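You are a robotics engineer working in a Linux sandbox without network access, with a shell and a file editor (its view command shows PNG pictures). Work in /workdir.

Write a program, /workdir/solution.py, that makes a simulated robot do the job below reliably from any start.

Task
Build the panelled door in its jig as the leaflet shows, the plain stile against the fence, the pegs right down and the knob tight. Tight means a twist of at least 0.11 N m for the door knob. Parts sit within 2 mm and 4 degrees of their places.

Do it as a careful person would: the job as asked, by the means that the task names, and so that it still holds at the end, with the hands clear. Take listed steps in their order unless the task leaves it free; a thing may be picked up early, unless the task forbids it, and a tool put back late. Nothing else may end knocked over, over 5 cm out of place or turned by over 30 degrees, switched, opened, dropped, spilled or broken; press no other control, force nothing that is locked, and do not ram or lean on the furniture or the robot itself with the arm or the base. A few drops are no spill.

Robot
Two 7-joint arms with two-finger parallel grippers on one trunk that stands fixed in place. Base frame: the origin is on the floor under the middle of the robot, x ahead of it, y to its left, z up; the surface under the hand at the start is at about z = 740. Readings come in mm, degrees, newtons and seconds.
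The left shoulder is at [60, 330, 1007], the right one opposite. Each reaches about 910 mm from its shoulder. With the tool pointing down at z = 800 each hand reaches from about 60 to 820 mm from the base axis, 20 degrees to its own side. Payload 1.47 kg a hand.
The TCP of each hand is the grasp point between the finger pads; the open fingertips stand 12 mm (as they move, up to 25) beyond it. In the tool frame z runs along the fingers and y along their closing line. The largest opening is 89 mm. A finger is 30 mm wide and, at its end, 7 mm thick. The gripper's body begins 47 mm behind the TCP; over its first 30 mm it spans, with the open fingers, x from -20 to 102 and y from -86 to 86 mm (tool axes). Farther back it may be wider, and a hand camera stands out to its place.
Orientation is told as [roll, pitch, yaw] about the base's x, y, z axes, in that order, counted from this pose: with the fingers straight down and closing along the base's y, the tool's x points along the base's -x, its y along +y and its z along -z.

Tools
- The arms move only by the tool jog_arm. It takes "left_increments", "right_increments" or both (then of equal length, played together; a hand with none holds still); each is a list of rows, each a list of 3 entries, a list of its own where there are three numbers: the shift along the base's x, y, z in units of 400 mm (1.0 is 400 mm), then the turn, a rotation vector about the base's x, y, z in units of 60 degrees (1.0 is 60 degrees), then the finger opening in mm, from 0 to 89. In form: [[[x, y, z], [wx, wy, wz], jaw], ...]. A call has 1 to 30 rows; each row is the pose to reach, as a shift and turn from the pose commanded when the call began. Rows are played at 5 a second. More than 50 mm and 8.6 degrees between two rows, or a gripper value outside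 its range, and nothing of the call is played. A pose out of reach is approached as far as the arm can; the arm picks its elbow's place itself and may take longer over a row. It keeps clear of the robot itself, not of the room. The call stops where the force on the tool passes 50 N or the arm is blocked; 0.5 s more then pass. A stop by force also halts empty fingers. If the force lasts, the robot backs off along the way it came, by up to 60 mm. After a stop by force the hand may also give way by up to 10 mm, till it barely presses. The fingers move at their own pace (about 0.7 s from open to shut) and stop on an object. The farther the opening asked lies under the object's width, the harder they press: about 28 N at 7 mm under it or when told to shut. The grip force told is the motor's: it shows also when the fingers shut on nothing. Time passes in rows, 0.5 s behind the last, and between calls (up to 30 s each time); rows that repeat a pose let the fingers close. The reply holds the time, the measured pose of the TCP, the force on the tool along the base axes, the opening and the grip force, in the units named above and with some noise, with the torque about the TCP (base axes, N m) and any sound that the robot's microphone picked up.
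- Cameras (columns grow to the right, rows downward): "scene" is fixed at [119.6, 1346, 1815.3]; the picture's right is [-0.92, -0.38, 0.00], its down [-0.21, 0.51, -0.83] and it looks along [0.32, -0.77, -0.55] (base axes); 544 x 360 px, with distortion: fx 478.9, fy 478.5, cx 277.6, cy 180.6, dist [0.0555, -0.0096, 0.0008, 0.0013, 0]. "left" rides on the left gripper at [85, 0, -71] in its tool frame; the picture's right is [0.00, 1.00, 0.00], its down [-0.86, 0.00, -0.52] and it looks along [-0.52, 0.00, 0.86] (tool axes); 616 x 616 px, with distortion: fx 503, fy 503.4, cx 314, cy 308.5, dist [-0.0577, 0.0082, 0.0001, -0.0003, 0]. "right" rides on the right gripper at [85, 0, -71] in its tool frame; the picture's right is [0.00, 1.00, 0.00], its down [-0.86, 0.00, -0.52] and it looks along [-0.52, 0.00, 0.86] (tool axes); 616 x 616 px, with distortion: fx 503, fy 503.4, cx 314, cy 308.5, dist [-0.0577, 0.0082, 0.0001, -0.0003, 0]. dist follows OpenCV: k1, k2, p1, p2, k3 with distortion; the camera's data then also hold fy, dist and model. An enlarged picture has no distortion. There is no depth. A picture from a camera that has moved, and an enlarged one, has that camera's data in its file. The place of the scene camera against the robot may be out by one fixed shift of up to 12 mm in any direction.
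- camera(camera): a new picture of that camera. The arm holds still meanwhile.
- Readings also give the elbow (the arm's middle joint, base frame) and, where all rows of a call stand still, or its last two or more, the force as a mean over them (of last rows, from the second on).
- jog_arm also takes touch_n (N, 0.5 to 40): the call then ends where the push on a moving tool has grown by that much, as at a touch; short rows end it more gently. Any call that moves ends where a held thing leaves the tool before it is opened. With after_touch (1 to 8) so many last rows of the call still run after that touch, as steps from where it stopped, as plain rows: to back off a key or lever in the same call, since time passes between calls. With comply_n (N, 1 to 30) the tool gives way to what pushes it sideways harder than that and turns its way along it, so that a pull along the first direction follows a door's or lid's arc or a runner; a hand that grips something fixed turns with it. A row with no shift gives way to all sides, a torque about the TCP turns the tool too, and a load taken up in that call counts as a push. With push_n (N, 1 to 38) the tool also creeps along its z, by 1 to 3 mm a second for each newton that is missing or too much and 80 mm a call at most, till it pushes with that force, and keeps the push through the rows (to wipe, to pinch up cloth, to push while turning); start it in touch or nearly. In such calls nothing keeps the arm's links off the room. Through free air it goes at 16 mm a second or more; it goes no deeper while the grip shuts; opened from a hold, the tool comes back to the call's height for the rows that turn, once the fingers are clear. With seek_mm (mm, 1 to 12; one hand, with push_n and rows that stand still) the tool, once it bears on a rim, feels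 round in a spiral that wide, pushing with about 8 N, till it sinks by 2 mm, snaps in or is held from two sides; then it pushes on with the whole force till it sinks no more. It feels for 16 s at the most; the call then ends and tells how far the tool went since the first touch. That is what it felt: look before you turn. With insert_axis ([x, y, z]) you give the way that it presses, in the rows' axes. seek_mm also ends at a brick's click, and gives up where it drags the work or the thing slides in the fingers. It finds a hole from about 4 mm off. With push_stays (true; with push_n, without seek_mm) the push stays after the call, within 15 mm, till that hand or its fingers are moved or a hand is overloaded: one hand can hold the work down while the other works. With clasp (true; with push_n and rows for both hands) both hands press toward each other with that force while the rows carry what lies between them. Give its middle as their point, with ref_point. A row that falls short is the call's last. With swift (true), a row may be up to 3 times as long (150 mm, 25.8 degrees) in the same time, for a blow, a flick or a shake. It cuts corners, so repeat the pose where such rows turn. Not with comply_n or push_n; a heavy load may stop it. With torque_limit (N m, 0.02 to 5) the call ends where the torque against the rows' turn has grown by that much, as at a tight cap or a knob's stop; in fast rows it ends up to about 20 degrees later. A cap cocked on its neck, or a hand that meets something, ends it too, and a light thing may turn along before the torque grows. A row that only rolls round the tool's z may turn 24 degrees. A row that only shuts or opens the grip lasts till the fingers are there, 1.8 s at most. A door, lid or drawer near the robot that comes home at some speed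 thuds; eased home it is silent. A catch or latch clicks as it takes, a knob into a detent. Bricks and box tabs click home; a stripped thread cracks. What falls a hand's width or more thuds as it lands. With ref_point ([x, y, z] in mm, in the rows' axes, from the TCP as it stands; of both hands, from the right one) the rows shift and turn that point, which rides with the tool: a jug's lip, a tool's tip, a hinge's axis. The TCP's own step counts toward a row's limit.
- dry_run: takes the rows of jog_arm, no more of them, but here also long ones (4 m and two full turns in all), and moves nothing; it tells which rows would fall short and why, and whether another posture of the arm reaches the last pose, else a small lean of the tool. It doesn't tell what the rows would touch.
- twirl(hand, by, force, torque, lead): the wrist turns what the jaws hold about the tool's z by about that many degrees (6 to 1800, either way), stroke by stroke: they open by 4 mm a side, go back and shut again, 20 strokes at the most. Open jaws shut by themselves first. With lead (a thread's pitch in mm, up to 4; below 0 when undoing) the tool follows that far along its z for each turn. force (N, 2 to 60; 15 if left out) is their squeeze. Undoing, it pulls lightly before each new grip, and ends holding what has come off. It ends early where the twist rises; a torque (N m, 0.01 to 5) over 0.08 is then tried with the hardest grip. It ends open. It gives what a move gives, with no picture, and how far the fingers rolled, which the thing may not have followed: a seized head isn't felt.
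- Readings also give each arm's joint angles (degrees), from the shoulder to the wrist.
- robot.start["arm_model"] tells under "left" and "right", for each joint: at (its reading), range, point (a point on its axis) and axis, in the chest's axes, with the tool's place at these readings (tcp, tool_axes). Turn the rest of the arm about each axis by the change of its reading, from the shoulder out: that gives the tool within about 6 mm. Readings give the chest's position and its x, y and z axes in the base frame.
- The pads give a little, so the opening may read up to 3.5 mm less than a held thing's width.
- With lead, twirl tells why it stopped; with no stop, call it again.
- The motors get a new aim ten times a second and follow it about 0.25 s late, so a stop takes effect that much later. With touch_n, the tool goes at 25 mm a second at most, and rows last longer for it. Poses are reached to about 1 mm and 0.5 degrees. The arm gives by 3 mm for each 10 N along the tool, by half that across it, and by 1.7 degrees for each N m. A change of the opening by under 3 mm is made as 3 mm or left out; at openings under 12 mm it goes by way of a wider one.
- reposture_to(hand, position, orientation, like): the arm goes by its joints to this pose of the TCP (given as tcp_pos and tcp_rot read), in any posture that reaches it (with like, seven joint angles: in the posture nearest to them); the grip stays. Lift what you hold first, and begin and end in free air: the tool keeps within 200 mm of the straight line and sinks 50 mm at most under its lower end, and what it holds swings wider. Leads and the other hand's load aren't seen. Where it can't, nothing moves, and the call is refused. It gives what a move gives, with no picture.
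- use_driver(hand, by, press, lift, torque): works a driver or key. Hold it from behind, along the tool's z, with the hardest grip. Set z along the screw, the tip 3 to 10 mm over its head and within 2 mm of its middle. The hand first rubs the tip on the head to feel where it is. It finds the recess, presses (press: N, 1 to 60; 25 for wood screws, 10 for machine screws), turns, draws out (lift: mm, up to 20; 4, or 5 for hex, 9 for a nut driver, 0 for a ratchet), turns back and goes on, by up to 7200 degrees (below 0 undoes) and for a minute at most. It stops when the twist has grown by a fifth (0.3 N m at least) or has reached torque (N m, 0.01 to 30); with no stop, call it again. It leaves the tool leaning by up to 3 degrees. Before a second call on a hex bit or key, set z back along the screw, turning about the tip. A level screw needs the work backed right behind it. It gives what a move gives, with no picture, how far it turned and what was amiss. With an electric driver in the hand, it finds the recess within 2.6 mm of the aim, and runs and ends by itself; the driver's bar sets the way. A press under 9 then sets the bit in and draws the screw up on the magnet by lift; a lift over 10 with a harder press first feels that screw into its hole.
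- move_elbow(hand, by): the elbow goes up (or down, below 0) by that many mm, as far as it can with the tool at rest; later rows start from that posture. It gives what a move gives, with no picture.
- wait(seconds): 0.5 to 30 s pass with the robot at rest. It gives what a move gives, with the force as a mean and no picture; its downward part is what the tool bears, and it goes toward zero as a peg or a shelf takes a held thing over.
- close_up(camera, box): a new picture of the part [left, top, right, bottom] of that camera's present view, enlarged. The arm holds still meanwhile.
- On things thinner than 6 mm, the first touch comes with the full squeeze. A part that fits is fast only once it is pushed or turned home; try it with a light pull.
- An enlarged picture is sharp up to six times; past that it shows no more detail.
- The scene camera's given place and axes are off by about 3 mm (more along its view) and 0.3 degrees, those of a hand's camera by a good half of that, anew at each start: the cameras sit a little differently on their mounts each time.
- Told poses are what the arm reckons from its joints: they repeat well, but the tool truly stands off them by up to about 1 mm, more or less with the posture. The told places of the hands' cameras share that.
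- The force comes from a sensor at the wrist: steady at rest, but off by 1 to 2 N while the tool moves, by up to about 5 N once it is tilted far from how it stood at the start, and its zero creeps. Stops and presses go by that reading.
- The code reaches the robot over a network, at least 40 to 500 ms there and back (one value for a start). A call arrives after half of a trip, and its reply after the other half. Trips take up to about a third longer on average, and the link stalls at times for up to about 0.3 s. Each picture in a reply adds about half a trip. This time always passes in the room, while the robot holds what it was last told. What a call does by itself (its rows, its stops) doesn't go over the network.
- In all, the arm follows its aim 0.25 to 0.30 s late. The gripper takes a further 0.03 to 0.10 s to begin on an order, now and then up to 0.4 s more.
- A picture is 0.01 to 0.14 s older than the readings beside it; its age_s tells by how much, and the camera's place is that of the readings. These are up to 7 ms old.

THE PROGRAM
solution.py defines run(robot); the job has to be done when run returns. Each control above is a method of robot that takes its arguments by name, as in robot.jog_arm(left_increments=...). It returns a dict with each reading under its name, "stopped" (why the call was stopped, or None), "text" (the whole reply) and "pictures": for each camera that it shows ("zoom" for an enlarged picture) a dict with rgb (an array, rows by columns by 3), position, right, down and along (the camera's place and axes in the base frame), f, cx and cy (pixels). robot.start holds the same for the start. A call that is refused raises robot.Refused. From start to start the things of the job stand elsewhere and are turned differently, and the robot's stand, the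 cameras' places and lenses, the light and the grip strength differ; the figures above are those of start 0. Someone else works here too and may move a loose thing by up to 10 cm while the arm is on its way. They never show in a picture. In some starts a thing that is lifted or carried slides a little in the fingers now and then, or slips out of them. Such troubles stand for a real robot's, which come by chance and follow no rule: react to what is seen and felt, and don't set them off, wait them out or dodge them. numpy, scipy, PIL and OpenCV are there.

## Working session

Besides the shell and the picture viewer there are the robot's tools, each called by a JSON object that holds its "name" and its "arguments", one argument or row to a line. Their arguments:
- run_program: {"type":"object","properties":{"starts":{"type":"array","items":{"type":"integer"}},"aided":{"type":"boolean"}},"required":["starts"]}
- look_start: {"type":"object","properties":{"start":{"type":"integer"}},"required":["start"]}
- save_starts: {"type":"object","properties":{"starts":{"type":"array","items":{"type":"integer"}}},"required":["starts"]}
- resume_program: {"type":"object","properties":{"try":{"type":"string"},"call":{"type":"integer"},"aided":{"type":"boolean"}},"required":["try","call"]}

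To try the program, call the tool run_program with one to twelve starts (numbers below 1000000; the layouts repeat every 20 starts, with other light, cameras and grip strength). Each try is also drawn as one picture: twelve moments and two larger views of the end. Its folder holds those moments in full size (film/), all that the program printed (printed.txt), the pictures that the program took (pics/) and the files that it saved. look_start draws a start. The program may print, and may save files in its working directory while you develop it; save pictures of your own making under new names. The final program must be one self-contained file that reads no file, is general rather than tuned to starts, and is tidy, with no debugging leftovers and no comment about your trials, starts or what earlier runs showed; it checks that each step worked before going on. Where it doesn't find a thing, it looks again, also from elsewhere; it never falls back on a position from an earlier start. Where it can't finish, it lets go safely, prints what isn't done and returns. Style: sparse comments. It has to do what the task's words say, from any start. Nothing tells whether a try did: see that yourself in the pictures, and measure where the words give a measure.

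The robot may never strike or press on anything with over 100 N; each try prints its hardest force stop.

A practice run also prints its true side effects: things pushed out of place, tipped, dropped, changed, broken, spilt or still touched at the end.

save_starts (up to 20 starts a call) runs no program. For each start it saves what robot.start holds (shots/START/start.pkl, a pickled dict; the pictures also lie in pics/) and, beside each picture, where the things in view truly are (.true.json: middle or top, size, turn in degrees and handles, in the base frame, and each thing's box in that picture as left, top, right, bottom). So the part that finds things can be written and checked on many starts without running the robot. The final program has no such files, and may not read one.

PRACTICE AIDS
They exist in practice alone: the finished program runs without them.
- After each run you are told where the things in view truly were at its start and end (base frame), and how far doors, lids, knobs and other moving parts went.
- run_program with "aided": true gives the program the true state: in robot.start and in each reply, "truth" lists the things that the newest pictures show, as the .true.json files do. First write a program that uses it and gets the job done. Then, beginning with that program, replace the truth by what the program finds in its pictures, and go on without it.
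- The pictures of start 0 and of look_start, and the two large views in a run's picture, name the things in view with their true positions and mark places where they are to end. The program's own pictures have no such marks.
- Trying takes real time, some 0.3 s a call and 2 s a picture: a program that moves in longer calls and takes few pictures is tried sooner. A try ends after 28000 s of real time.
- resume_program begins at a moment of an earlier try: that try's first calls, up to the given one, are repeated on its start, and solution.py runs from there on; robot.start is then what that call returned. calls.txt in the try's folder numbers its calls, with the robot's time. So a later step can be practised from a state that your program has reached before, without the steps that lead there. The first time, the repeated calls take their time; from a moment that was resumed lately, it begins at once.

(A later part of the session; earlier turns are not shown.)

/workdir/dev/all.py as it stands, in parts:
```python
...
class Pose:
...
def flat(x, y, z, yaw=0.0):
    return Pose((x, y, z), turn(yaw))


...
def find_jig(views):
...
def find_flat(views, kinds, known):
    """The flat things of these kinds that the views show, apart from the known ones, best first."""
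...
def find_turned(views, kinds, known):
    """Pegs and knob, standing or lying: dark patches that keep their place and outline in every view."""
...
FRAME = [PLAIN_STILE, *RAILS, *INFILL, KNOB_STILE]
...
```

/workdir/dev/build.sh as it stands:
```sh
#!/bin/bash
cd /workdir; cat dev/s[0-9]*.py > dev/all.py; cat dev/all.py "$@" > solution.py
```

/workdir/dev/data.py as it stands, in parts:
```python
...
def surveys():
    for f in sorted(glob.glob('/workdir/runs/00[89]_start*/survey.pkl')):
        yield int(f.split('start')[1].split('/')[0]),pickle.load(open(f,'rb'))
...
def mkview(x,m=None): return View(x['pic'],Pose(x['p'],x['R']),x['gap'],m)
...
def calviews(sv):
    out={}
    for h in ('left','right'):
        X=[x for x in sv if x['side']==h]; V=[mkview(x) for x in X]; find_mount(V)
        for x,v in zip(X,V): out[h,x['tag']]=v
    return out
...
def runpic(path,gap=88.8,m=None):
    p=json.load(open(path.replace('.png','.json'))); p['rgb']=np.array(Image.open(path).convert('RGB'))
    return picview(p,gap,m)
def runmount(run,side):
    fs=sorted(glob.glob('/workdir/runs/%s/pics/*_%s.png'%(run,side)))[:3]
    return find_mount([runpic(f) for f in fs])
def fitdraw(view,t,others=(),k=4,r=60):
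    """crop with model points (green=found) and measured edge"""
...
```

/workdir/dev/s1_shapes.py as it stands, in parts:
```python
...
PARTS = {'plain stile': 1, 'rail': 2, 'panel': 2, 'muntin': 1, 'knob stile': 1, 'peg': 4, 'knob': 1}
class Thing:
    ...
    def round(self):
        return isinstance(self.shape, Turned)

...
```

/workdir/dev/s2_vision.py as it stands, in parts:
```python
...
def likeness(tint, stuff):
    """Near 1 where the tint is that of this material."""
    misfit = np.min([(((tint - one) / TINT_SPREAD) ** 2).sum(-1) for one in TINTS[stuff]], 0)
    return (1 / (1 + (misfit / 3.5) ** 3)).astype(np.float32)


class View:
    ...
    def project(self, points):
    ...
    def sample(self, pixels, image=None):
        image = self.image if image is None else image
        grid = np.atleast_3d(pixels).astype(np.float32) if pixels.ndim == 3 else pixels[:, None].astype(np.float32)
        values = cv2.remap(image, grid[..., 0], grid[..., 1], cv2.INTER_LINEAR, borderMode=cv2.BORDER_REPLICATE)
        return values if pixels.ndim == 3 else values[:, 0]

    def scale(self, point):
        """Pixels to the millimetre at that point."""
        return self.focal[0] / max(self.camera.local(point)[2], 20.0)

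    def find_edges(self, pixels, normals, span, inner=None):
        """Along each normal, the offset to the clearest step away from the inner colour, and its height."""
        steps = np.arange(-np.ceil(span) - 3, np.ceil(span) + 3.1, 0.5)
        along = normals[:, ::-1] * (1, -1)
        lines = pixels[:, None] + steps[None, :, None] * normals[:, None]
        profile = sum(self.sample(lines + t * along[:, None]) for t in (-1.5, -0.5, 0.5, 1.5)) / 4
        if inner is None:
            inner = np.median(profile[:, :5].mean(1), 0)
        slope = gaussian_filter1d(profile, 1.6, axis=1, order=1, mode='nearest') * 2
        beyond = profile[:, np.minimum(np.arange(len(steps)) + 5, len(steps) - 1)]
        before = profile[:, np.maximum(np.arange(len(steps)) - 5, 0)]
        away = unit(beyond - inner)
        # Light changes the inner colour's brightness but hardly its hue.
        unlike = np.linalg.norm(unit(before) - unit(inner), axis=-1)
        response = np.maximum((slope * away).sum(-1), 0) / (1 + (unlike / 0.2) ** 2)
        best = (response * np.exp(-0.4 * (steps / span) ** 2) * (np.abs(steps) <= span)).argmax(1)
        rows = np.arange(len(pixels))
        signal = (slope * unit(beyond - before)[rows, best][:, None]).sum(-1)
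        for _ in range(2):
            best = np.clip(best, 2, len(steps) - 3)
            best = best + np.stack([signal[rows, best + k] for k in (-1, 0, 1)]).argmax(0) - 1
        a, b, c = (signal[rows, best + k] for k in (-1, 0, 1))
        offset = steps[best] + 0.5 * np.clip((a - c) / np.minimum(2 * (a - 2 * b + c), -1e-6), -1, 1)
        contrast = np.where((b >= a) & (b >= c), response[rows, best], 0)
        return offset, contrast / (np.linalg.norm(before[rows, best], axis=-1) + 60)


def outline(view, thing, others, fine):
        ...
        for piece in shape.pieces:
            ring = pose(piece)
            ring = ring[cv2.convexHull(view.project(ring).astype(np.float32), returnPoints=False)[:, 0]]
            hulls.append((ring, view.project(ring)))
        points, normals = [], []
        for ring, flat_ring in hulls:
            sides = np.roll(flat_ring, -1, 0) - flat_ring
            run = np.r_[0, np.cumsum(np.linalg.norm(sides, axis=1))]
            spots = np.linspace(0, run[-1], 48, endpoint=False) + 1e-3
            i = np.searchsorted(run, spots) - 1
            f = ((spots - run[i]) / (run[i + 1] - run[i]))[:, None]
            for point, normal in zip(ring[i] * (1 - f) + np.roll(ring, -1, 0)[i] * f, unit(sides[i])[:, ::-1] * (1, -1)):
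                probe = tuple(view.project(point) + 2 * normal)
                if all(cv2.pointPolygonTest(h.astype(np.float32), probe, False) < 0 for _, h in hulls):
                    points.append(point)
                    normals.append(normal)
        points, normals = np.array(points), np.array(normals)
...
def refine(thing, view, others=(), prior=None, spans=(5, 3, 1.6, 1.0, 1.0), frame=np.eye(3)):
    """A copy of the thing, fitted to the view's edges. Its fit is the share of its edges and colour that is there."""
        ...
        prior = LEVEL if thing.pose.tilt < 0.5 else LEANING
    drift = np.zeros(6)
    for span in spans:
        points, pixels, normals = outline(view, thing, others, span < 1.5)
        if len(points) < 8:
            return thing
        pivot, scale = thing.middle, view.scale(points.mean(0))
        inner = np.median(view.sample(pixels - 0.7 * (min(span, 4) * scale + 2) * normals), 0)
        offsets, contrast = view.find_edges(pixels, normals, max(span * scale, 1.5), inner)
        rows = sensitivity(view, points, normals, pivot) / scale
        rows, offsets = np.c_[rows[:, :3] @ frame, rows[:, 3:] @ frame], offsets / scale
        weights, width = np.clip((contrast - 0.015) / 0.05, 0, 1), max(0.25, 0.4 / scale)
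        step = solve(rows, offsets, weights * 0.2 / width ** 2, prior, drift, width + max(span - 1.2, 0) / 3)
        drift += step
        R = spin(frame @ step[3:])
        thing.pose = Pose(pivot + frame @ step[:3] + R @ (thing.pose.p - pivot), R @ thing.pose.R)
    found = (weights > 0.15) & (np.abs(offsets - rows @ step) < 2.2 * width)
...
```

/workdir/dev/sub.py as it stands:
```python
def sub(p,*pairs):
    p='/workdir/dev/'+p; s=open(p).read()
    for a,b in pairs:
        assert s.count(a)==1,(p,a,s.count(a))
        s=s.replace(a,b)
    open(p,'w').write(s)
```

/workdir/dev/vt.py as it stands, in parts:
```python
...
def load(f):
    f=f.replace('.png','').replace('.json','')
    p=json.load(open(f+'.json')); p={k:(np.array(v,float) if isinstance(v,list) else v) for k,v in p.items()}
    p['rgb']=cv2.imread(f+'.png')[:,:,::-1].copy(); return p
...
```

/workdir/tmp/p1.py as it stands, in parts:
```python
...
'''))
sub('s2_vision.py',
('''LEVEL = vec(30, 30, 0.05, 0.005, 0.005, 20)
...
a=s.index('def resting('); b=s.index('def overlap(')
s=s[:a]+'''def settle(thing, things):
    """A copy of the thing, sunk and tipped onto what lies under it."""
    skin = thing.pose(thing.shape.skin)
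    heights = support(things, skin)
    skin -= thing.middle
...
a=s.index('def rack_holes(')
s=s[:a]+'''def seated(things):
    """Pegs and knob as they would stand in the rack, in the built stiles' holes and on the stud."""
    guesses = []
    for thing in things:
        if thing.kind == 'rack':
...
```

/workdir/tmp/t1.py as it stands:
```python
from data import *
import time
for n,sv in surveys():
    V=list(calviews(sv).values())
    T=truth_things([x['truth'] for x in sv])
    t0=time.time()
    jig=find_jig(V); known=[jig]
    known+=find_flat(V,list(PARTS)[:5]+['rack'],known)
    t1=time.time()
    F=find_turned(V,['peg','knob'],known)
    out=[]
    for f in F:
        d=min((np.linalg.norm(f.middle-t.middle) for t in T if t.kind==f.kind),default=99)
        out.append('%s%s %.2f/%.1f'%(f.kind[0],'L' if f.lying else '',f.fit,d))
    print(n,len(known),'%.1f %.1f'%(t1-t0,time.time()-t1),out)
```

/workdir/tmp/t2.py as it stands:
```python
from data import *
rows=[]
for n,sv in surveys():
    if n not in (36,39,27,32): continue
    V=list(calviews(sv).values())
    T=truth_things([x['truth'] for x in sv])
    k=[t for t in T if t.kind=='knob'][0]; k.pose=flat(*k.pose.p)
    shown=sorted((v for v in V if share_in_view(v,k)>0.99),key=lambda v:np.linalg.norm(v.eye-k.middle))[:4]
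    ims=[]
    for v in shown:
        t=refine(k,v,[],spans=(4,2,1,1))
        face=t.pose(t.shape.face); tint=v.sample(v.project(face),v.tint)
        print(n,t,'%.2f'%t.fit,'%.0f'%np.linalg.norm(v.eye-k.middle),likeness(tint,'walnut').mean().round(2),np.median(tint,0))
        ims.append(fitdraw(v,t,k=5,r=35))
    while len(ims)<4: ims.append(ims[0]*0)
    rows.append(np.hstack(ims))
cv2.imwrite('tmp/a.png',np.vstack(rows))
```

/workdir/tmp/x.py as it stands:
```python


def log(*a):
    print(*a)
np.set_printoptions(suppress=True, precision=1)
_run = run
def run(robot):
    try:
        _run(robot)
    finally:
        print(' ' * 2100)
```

View /workdir/tmp/a.png

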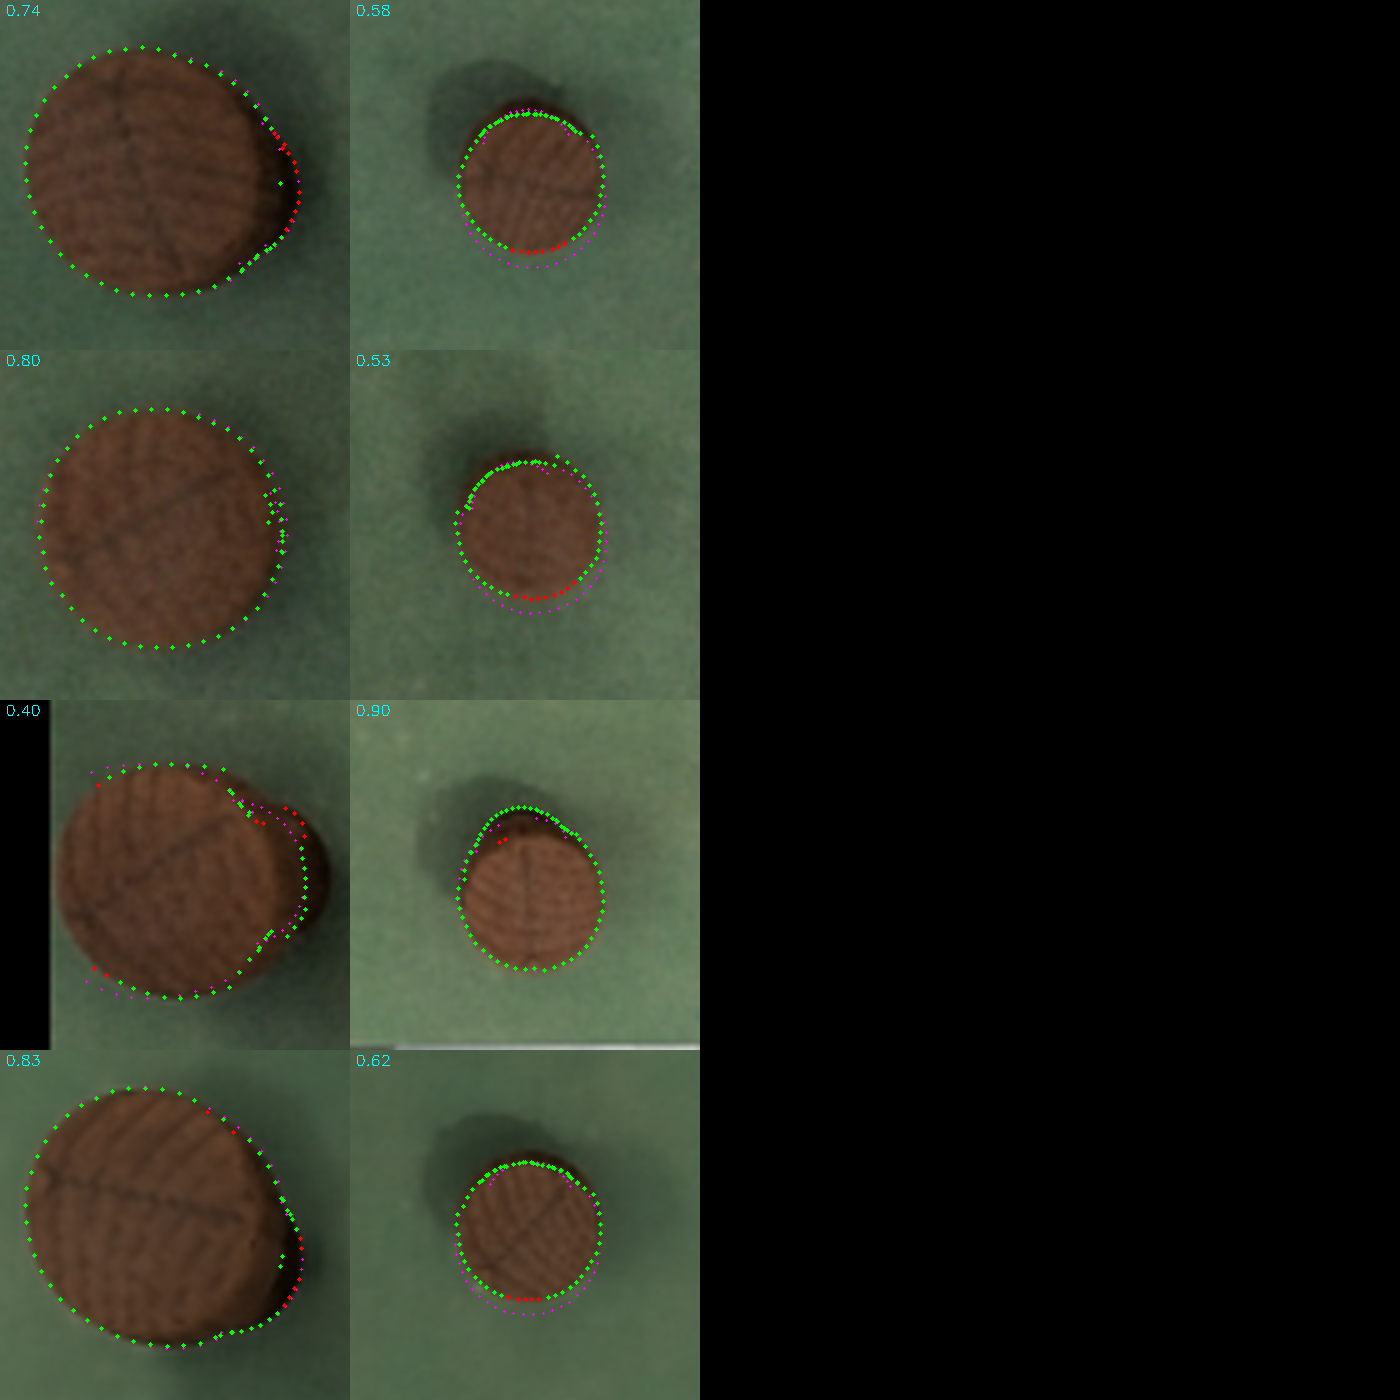

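```bash
cd /workdir; cat > tmp/p2.py <<'EOF'
import sys; sys.path.insert(0,'/workdir/dev')
from sub import sub
sub('s2_vision.py',
('''    def find_edges(self, pixels, normals, span, inner=None):''','''    def find_edges(self, pixels, normals, span, inner, shaded=False):'''),
('''        if inner is None:
            inner = np.median(profile[:, :5].mean(1), 0)
''','''        if shaded:
            profile *= np.clip(np.linalg.norm(inner) / (np.linalg.norm(profile, axis=-1, keepdims=True) + 1), 1, 3.5)
'''),
('''max(span * scale, 1.5), inner)''','''max(span * scale, 1.5), inner, thing.shape.stuff == 'walnut')'''),
('''np.linspace(0, run[-1], 48, endpoint=False)''','''np.linspace(0, run[-1], int(run[-1] / view.scale(pose.p) / 1.6) + 4, endpoint=False)'''))
EOF
python tmp/p2.py; dev/build.sh tmp/x.py; dev/py tmp/t2.py; dev/py tmp/t1.py
```

```text
27 knob (389.7, -194.8, 740.0 | yaw 0.0, tilt 0.0) 0.87 357 1.0 [ 0.55 -0.53 -0.04]
27 knob (390.1, -194.6, 740.0 | yaw 0.0, tilt 0.0) 0.95 564 1.0 [ 0.52 -0.49 -0.02]
32 knob (421.1, -255.3, 740.0 | yaw -0.0, tilt 0.0) 0.81 339 1.0 [ 0.53 -0.65 -0.03]
32 knob (421.1, -254.0, 740.0 | yaw -0.0, tilt 0.0) 0.94 562 1.0 [ 0.54 -0.55 -0.01]
36 knob (334.2, -218.5, 740.0 | yaw 0.0, tilt 0.0) 0.95 376 0.99 [ 0.53 -0.77 -0.03]
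36 knob (334.9, -218.5, 740.0 | yaw 0.0, tilt 0.0) 0.96 591 1.0 [ 0.52 -0.54 -0.02]
39 knob (412.5, -160.5, 740.0 | yaw 0.0, tilt 0.0) 0.90 364 1.0 [ 0.54 -0.57 -0.04]
39 knob (411.3, -161.1, 740.0 | yaw -0.0, tilt 0.0) 0.96 556 1.0 [ 0.54 -0.54 -0.02]
0 10 5.7 5.1 ['p 1.00/0.4', 'k 0.93/1.0', 'p 0.92/0.4', 'p 0.89/0.5', 'p 0.87/0.6', 'pL 0.51/261.6']
21 9 5.2 6.1 ['p 0.98/0.7', 'p 0.94/0.5', 'p 0.91/0.4', 'p 0.87/0.4', 'k 0.71/1.1']
22 9 5.4 4.6 ['p 1.00/0.5', 'k 0.97/0.8', 'p 0.90/0.4', 'p 0.90/0.3', 'p 0.89/0.3']
23 9 6.1 8.5 ['p 0.98/0.7', 'p 0.86/0.6', 'k 0.82/1.1', 'p 0.70/0.8']
26 9 5.6 4.7 ['p 1.00/1.0', 'p 0.97/0.9', 'p 0.95/1.4', 'k 0.93/1.2', 'p 0.91/1.5']
27 9 5.0 3.6 ['p 1.00/1.2', 'p 0.93/0.7', 'p 0.93/0.6', 'p 0.93/0.6', 'k 0.91/0.3']
30 9 3.9 5.7 ['k 0.89/0.4', 'p 0.87/0.8', 'p 0.84/0.8', 'p 0.78/1.3', 'p 0.71/0.8']
31 9 3.7 3.1 ['p 1.00/1.0', 'k 0.99/0.6', 'p 0.87/1.1', 'p 0.86/1.1', 'p 0.86/1.0']
32 9 4.2 4.4 ['p 1.00/0.8', 'p 0.90/0.7', 'k 0.88/1.0', 'p 0.85/0.5', 'p 0.84/0.3']
34 9 5.1 3.7 ['p 1.00/0.9', 'p 0.91/1.0', 'p 0.89/0.9', 'p 0.88/0.9', 'k 0.87/0.9']
36 9 3.9 3.7 ['p 0.96/0.9', 'k 0.96/0.6', 'p 0.92/0.8', 'p 0.91/1.0', 'p 0.89/0.7']
37 9 4.3 6.0 ['p 1.00/2.3', 'k 0.95/0.7', 'p 0.89/1.1', 'p 0.88/1.0', 'p 0.86/1.0']
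39 9 3.7 5.2 ['p 1.00/1.0', 'p 0.99/1.3', 'k 0.93/0.7', 'pL 0.90/0.7', 'p 0.90/0.9']
```

```bash
cd /workdir; cat >> dev/data.py <<'EOF'
def door_things(jig,n=7):
    out=[jig]
    for s in FRAME[:n]:
        t=Thing(s.kind,jig.pose*flat(s.x,s.y,0,s.yaw)); t.built=True; out.append(t)
    return out
EOF
cat > tmp/t3.py <<'EOF'
from data import *
import time
for run,pics,j in (('022_start9',(249,251),(703,50)),('022_start12',(305,307),(653,101))):
    m=runmount(run,'left'); V=[runpic('runs/%s/pics/%d_left.png'%(run,p),m=m) for p in pics]
    jig=refine(Thing('jig',flat(*j,752)),V[0]); known=door_things(jig)
    t0=time.time()
    for f in find_turned(V,['peg','knob'],known): print(run,f,f.middle,'%.2f'%f.fit)
    print(time.time()-t0)
for s in (2,4,5):
    d=pickle.load(open('runs/021_start%d/knob.pkl'%s,'rb'))
    print(type(d), len(d), d[0].keys() if isinstance(d[0],dict) else [type(x) for x in d[0]] if isinstance(d[0],(list,tuple)) else type(d[0]))
for n,sv in surveys():
    if n: continue
    V=list(calviews(sv).values()); jig=find_jig(V); known=[jig]; known+=find_flat(V,list(PARTS)[:5]+['rack'],known)
    print(known, find_turned(V,['peg'],known)[-1])
EOF
dev/py tmp/t3.py
```

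```text
022_start9 peg (680.9, -59.5, 752.0 | yaw 0.0, tilt 0.0) [680.89 -59.5  772.  ] 0.98
022_start9 peg (626.9, 200.2, 760.0 | yaw 74.9, tilt 113.1) [631.68 217.99 752.2 ] 0.79
022_start9 peg (479.2, 384.4, 740.0 | yaw -0.0, tilt 0.0) [479.16 384.43 760.  ] 0.72
1.8662803173065186
022_start12 peg (615.2, 14.0, 772.2 | yaw 170.2, tilt 88.2) [595.55  17.42 772.82] 0.60
1.4620318412780762Traceback (most recent call last):
  File "/workdir/tmp/t3.py", line 11, in <module>
    print(type(d), len(d), d[0].keys() if isinstance(d[0],dict) else [type(x) for x in d[0]] if isinstance(d[0],(list,tuple)) else type(d[0]))
                                                     ~^^^
KeyError: 0
```

```bash
cd /workdir; cat > tmp/t4.py <<'EOF'
from data import *
for s in (2,4,5):
    d=pickle.load(open('runs/021_start%d/knob.pkl'%s,'rb'))
    print({k:(type(v),len(v) if hasattr(v,'__len__') else '') for k,v in d.items()})
    for k,v in d.items():
        if isinstance(v,list) and v: print(k,type(v[0]), v[0].keys() if isinstance(v[0],dict) else v[0] if not isinstance(v[0],tuple) else [type(x) for x in v[0]])
EOF
dev/py tmp/t4.py | cut -c1-400; grep -n "knob.pkl" -B25 tmp/e2.py | head -60
```

```text
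{'shots': (<class 'list'>, 5), 'mount': (<class 'tuple'>, 2)}
shots <class 'dict'> dict_keys(['pic', 'p', 'R', 'gap', 'truth'])
{'shots': (<class 'list'>, 5), 'mount': (<class 'tuple'>, 2)}
shots <class 'dict'> dict_keys(['pic', 'p', 'R', 'gap', 'truth'])
{'shots': (<class 'list'>, 5), 'mount': (<class 'tuple'>, 2)}
shots <class 'dict'> dict_keys(['pic', 'p', 'R', 'gap', 'truth'])
14-    hand = d.hands[1]
15-    shots = []
16-    spot = knob.pose.p + (0, 0, 0)
17-    best = [p for p in itertools.islice(d.free_spots(knob, vec(d.jig.pose.p[0] - 150, -330)), 1)][0]
18-    print('spot', best[0])
19-    lean = MODE(robot)
20-    g = Grip(tips_at(vec(0, 0, 17 - 0), turn(180, lean[0]), 30), 42, 0)
21-    plans = [(d.cost_at(hand, knob.pose * flat(0, 0, 0, y), g, Solids(d.others(knob))), y) for y in range(0, 360, 30)]
22-    print(plans)
23-    knob.pose = knob.pose * flat(0, 0, 0, min(plans)[1])
24-    d.take(Plan(0, hand, knob, g, None))
25-    goal = Pose(best[0].p + (0, 0, 45 + lean[2]), turn(180, lean[1]))
26-    d.travel(hand, goal)
27-    print('knob tilt at release', (hand.pose * hand.grip.inv()).tilt)
28-    d.release(hand, 50)
29-    d.things.remove(knob)
30-    robot.wait(seconds=4)
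31-    view = d.look_at(best[0].p + [(x, y, 10) for x in (-100, 100) for y in (-100, 100)], hands=[hand], least=300)
32-    tk = truth_knob(robot, hand); print(tk)
33-    c = vec(*tk[0]['centre'])
34-    for yaw, slant, dist in ((180, 30, 170), (90, 30, 170), (135, 10, 200), (225, 25, 250), (180, 0, 400)):
35-        d.travel(hand, eye_pose(c, yaw, slant, dist, 5), OPEN)
36-        r = robot.camera(camera='right')
37-        shots.append(dict(pic={k: v for k, v in r['pictures']['right'].items()}, p=hand.pose.p, R=hand.pose.R, gap=hand.gap, truth=r['truth']))
38-    print([t for t in r['truth'] if 'knob' in t['name'] and 'stile' not in t['name']])
39:    pickle.dump(dict(shots=shots, mount=(hand.mount.p, hand.mount.R)), open('knob.pkl', 'wb'))
```

```bash
cd /workdir; cat > tmp/t4.py <<'EOF'
from data import *
import time
for s in (2,4,5):
    d=pickle.load(open('runs/021_start%d/knob.pkl'%s,'rb'))
    V=[mkview(x,Pose(*d['mount'])) for x in d['shots']]
    print([(t['centre'],t['yaw'],t['tilt']) for t in d['shots'][-1]['truth'] if t['name']=='door knob'])
    for vs in ([4],[3,4],[0],[1],[2],[0,1,2]):
        t0=time.time()
        F=find_turned([V[i] for i in vs],['knob'],[])
        print(s,vs,[(f,f.middle,round(f.fit,2)) for f in F],'%.1f'%(time.time()-t0))
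EOF
dev/py tmp/t4.py | cut -c1-250
```

```text
[([474.0, -388.0, 753.0], 82.0, 70)]
2 [4] [(knob (460.9, -388.5, 749.5 | yaw 3.3, tilt 72.0), array([ 473.67, -387.72,  753.68]), np.float64(0.76))] 1.4
2 [3, 4] [(knob (461.2, -388.4, 749.5 | yaw 4.4, tilt 72.0), array([ 474.01, -387.45,  753.68]), np.float64(0.77))] 2.2
2 [0] [(knob (461.3, -388.4, 749.5 | yaw 4.4, tilt 72.0), array([ 474.14, -387.41,  753.68]), np.float64(0.86))] 1.5
2 [1] [(knob (460.7, -389.2, 749.5 | yaw 4.9, tilt 72.0), array([ 473.47, -388.1 ,  753.68]), np.float64(0.83))] 1.4
2 [2] [(knob (460.6, -388.9, 749.5 | yaw 4.8, tilt 72.0), array([ 473.34, -387.79,  753.68]), np.float64(0.86))] 1.4
2 [0, 1, 2] [(knob (461.3, -388.4, 749.5 | yaw 4.4, tilt 72.0), array([ 474.14, -387.41,  753.68]), np.float64(0.85))] 2.6
[([543.0, -470.0, 753.0], -150.0, 70)]
4 [4] [(knob (557.2, -468.4, 749.5 | yaw -176.6, tilt 72.0), array([ 544.41, -469.2 ,  753.68]), np.float64(0.46))] 0.9
4 [3, 4] [(knob (556.3, -469.7, 749.5 | yaw 179.4, tilt 72.0), array([ 543.42, -469.52,  753.68]), np.float64(0.55))] 1.3
4 [0] [(knob (556.8, -469.5, 749.5 | yaw -179.6, tilt 72.0), array([ 543.98, -469.63,  753.68]), np.float64(0.65))] 1.1
4 [1] [(knob (556.6, -470.4, 749.5 | yaw 179.2, tilt 72.0), array([ 543.8 , -470.2 ,  753.68]), np.float64(0.67))] 1.1
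4 [2] [(knob (556.8, -469.5, 749.5 | yaw 179.6, tilt 72.0), array([ 543.96, -469.38,  753.68]), np.float64(0.53))] 1.1
4 [0, 1, 2] [(knob (556.8, -469.5, 749.5 | yaw -179.6, tilt 72.0), array([ 543.98, -469.63,  753.68]), np.float64(0.6))] 1.8
[([450.0, -394.0, 753.0], 79.0, 70)]
5 [4] [(knob (436.5, -392.9, 749.5 | yaw -8.1, tilt 72.0), array([ 449.25, -394.67,  753.68]), np.float64(0.77))] 0.8
5 [3, 4] [(knob (437.5, -392.3, 749.5 | yaw -6.9, tilt 72.0), array([ 450.2 , -393.82,  753.68]), np.float64(0.77))] 1.0
5 [0] [(knob (437.7, -392.7, 749.5 | yaw -7.1, tilt 72.0), array([ 450.45, -394.23,  753.68]), np.float64(0.85))] 0.8
5 [1] [(knob (437.4, -393.1, 749.5 | yaw -7.7, tilt 72.0), array([ 450.1 , -394.83,  753.68]), np.float64(0.67))] 0.8
5 [2] [(knob (437.6, -392.5, 749.5 | yaw -7.8, tilt 72.0), array([ 450.34, -394.26,  753.68]), np.float64(0.76))] 0.7
5 [0, 1, 2] [(knob (437.4, -393.1, 749.5 | yaw -7.7, tilt 72.0), array([ 450.1 , -394.83,  753.68]), np.float64(0.76))] 1.3
```

```bash
cd /workdir; cat > tmp/t4.py <<'EOF'
from data import *
rows=[]
for s in (4,5):
    d=pickle.load(open('runs/021_start%d/knob.pkl'%s,'rb'))
    V=[mkview(x,Pose(*d['mount'])) for x in d['shots']]
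    F=find_turned(V[:3],['knob'],[])[0]
    ims=[]
    for v in V[:3]+V[4:]:
        t=refine(F,v,[],spans=(4,2,1,1)); face=t.pose(t.shape.face); tint=v.sample(v.project(face),v.tint)
        print(likeness(tint,'walnut').mean().round(2),np.median(tint,0))
        r=int(v.scale(t.middle)*24); ims.append(cv2.resize(fitdraw(v,t,k=max(2,220//r),r=r),(440,440)))
    rows.append(np.hstack(ims))
cv2.imwrite('tmp/a.png',np.vstack(rows))
EOF
dev/py tmp/t4.py
```

```text
0.98 [ 0.57 -0.53 -0.08]
0.97 [ 0.57 -0.37 -0.07]
0.97 [ 0.58 -0.31 -0.07]
0.99 [ 0.57 -0.34 -0.05]
0.99 [ 0.58 -0.96 -0.15]
0.99 [ 0.57 -0.81 -0.12]
0.99 [ 0.59 -0.73 -0.12]
0.97 [ 0.59 -0.45 -0.08]
```

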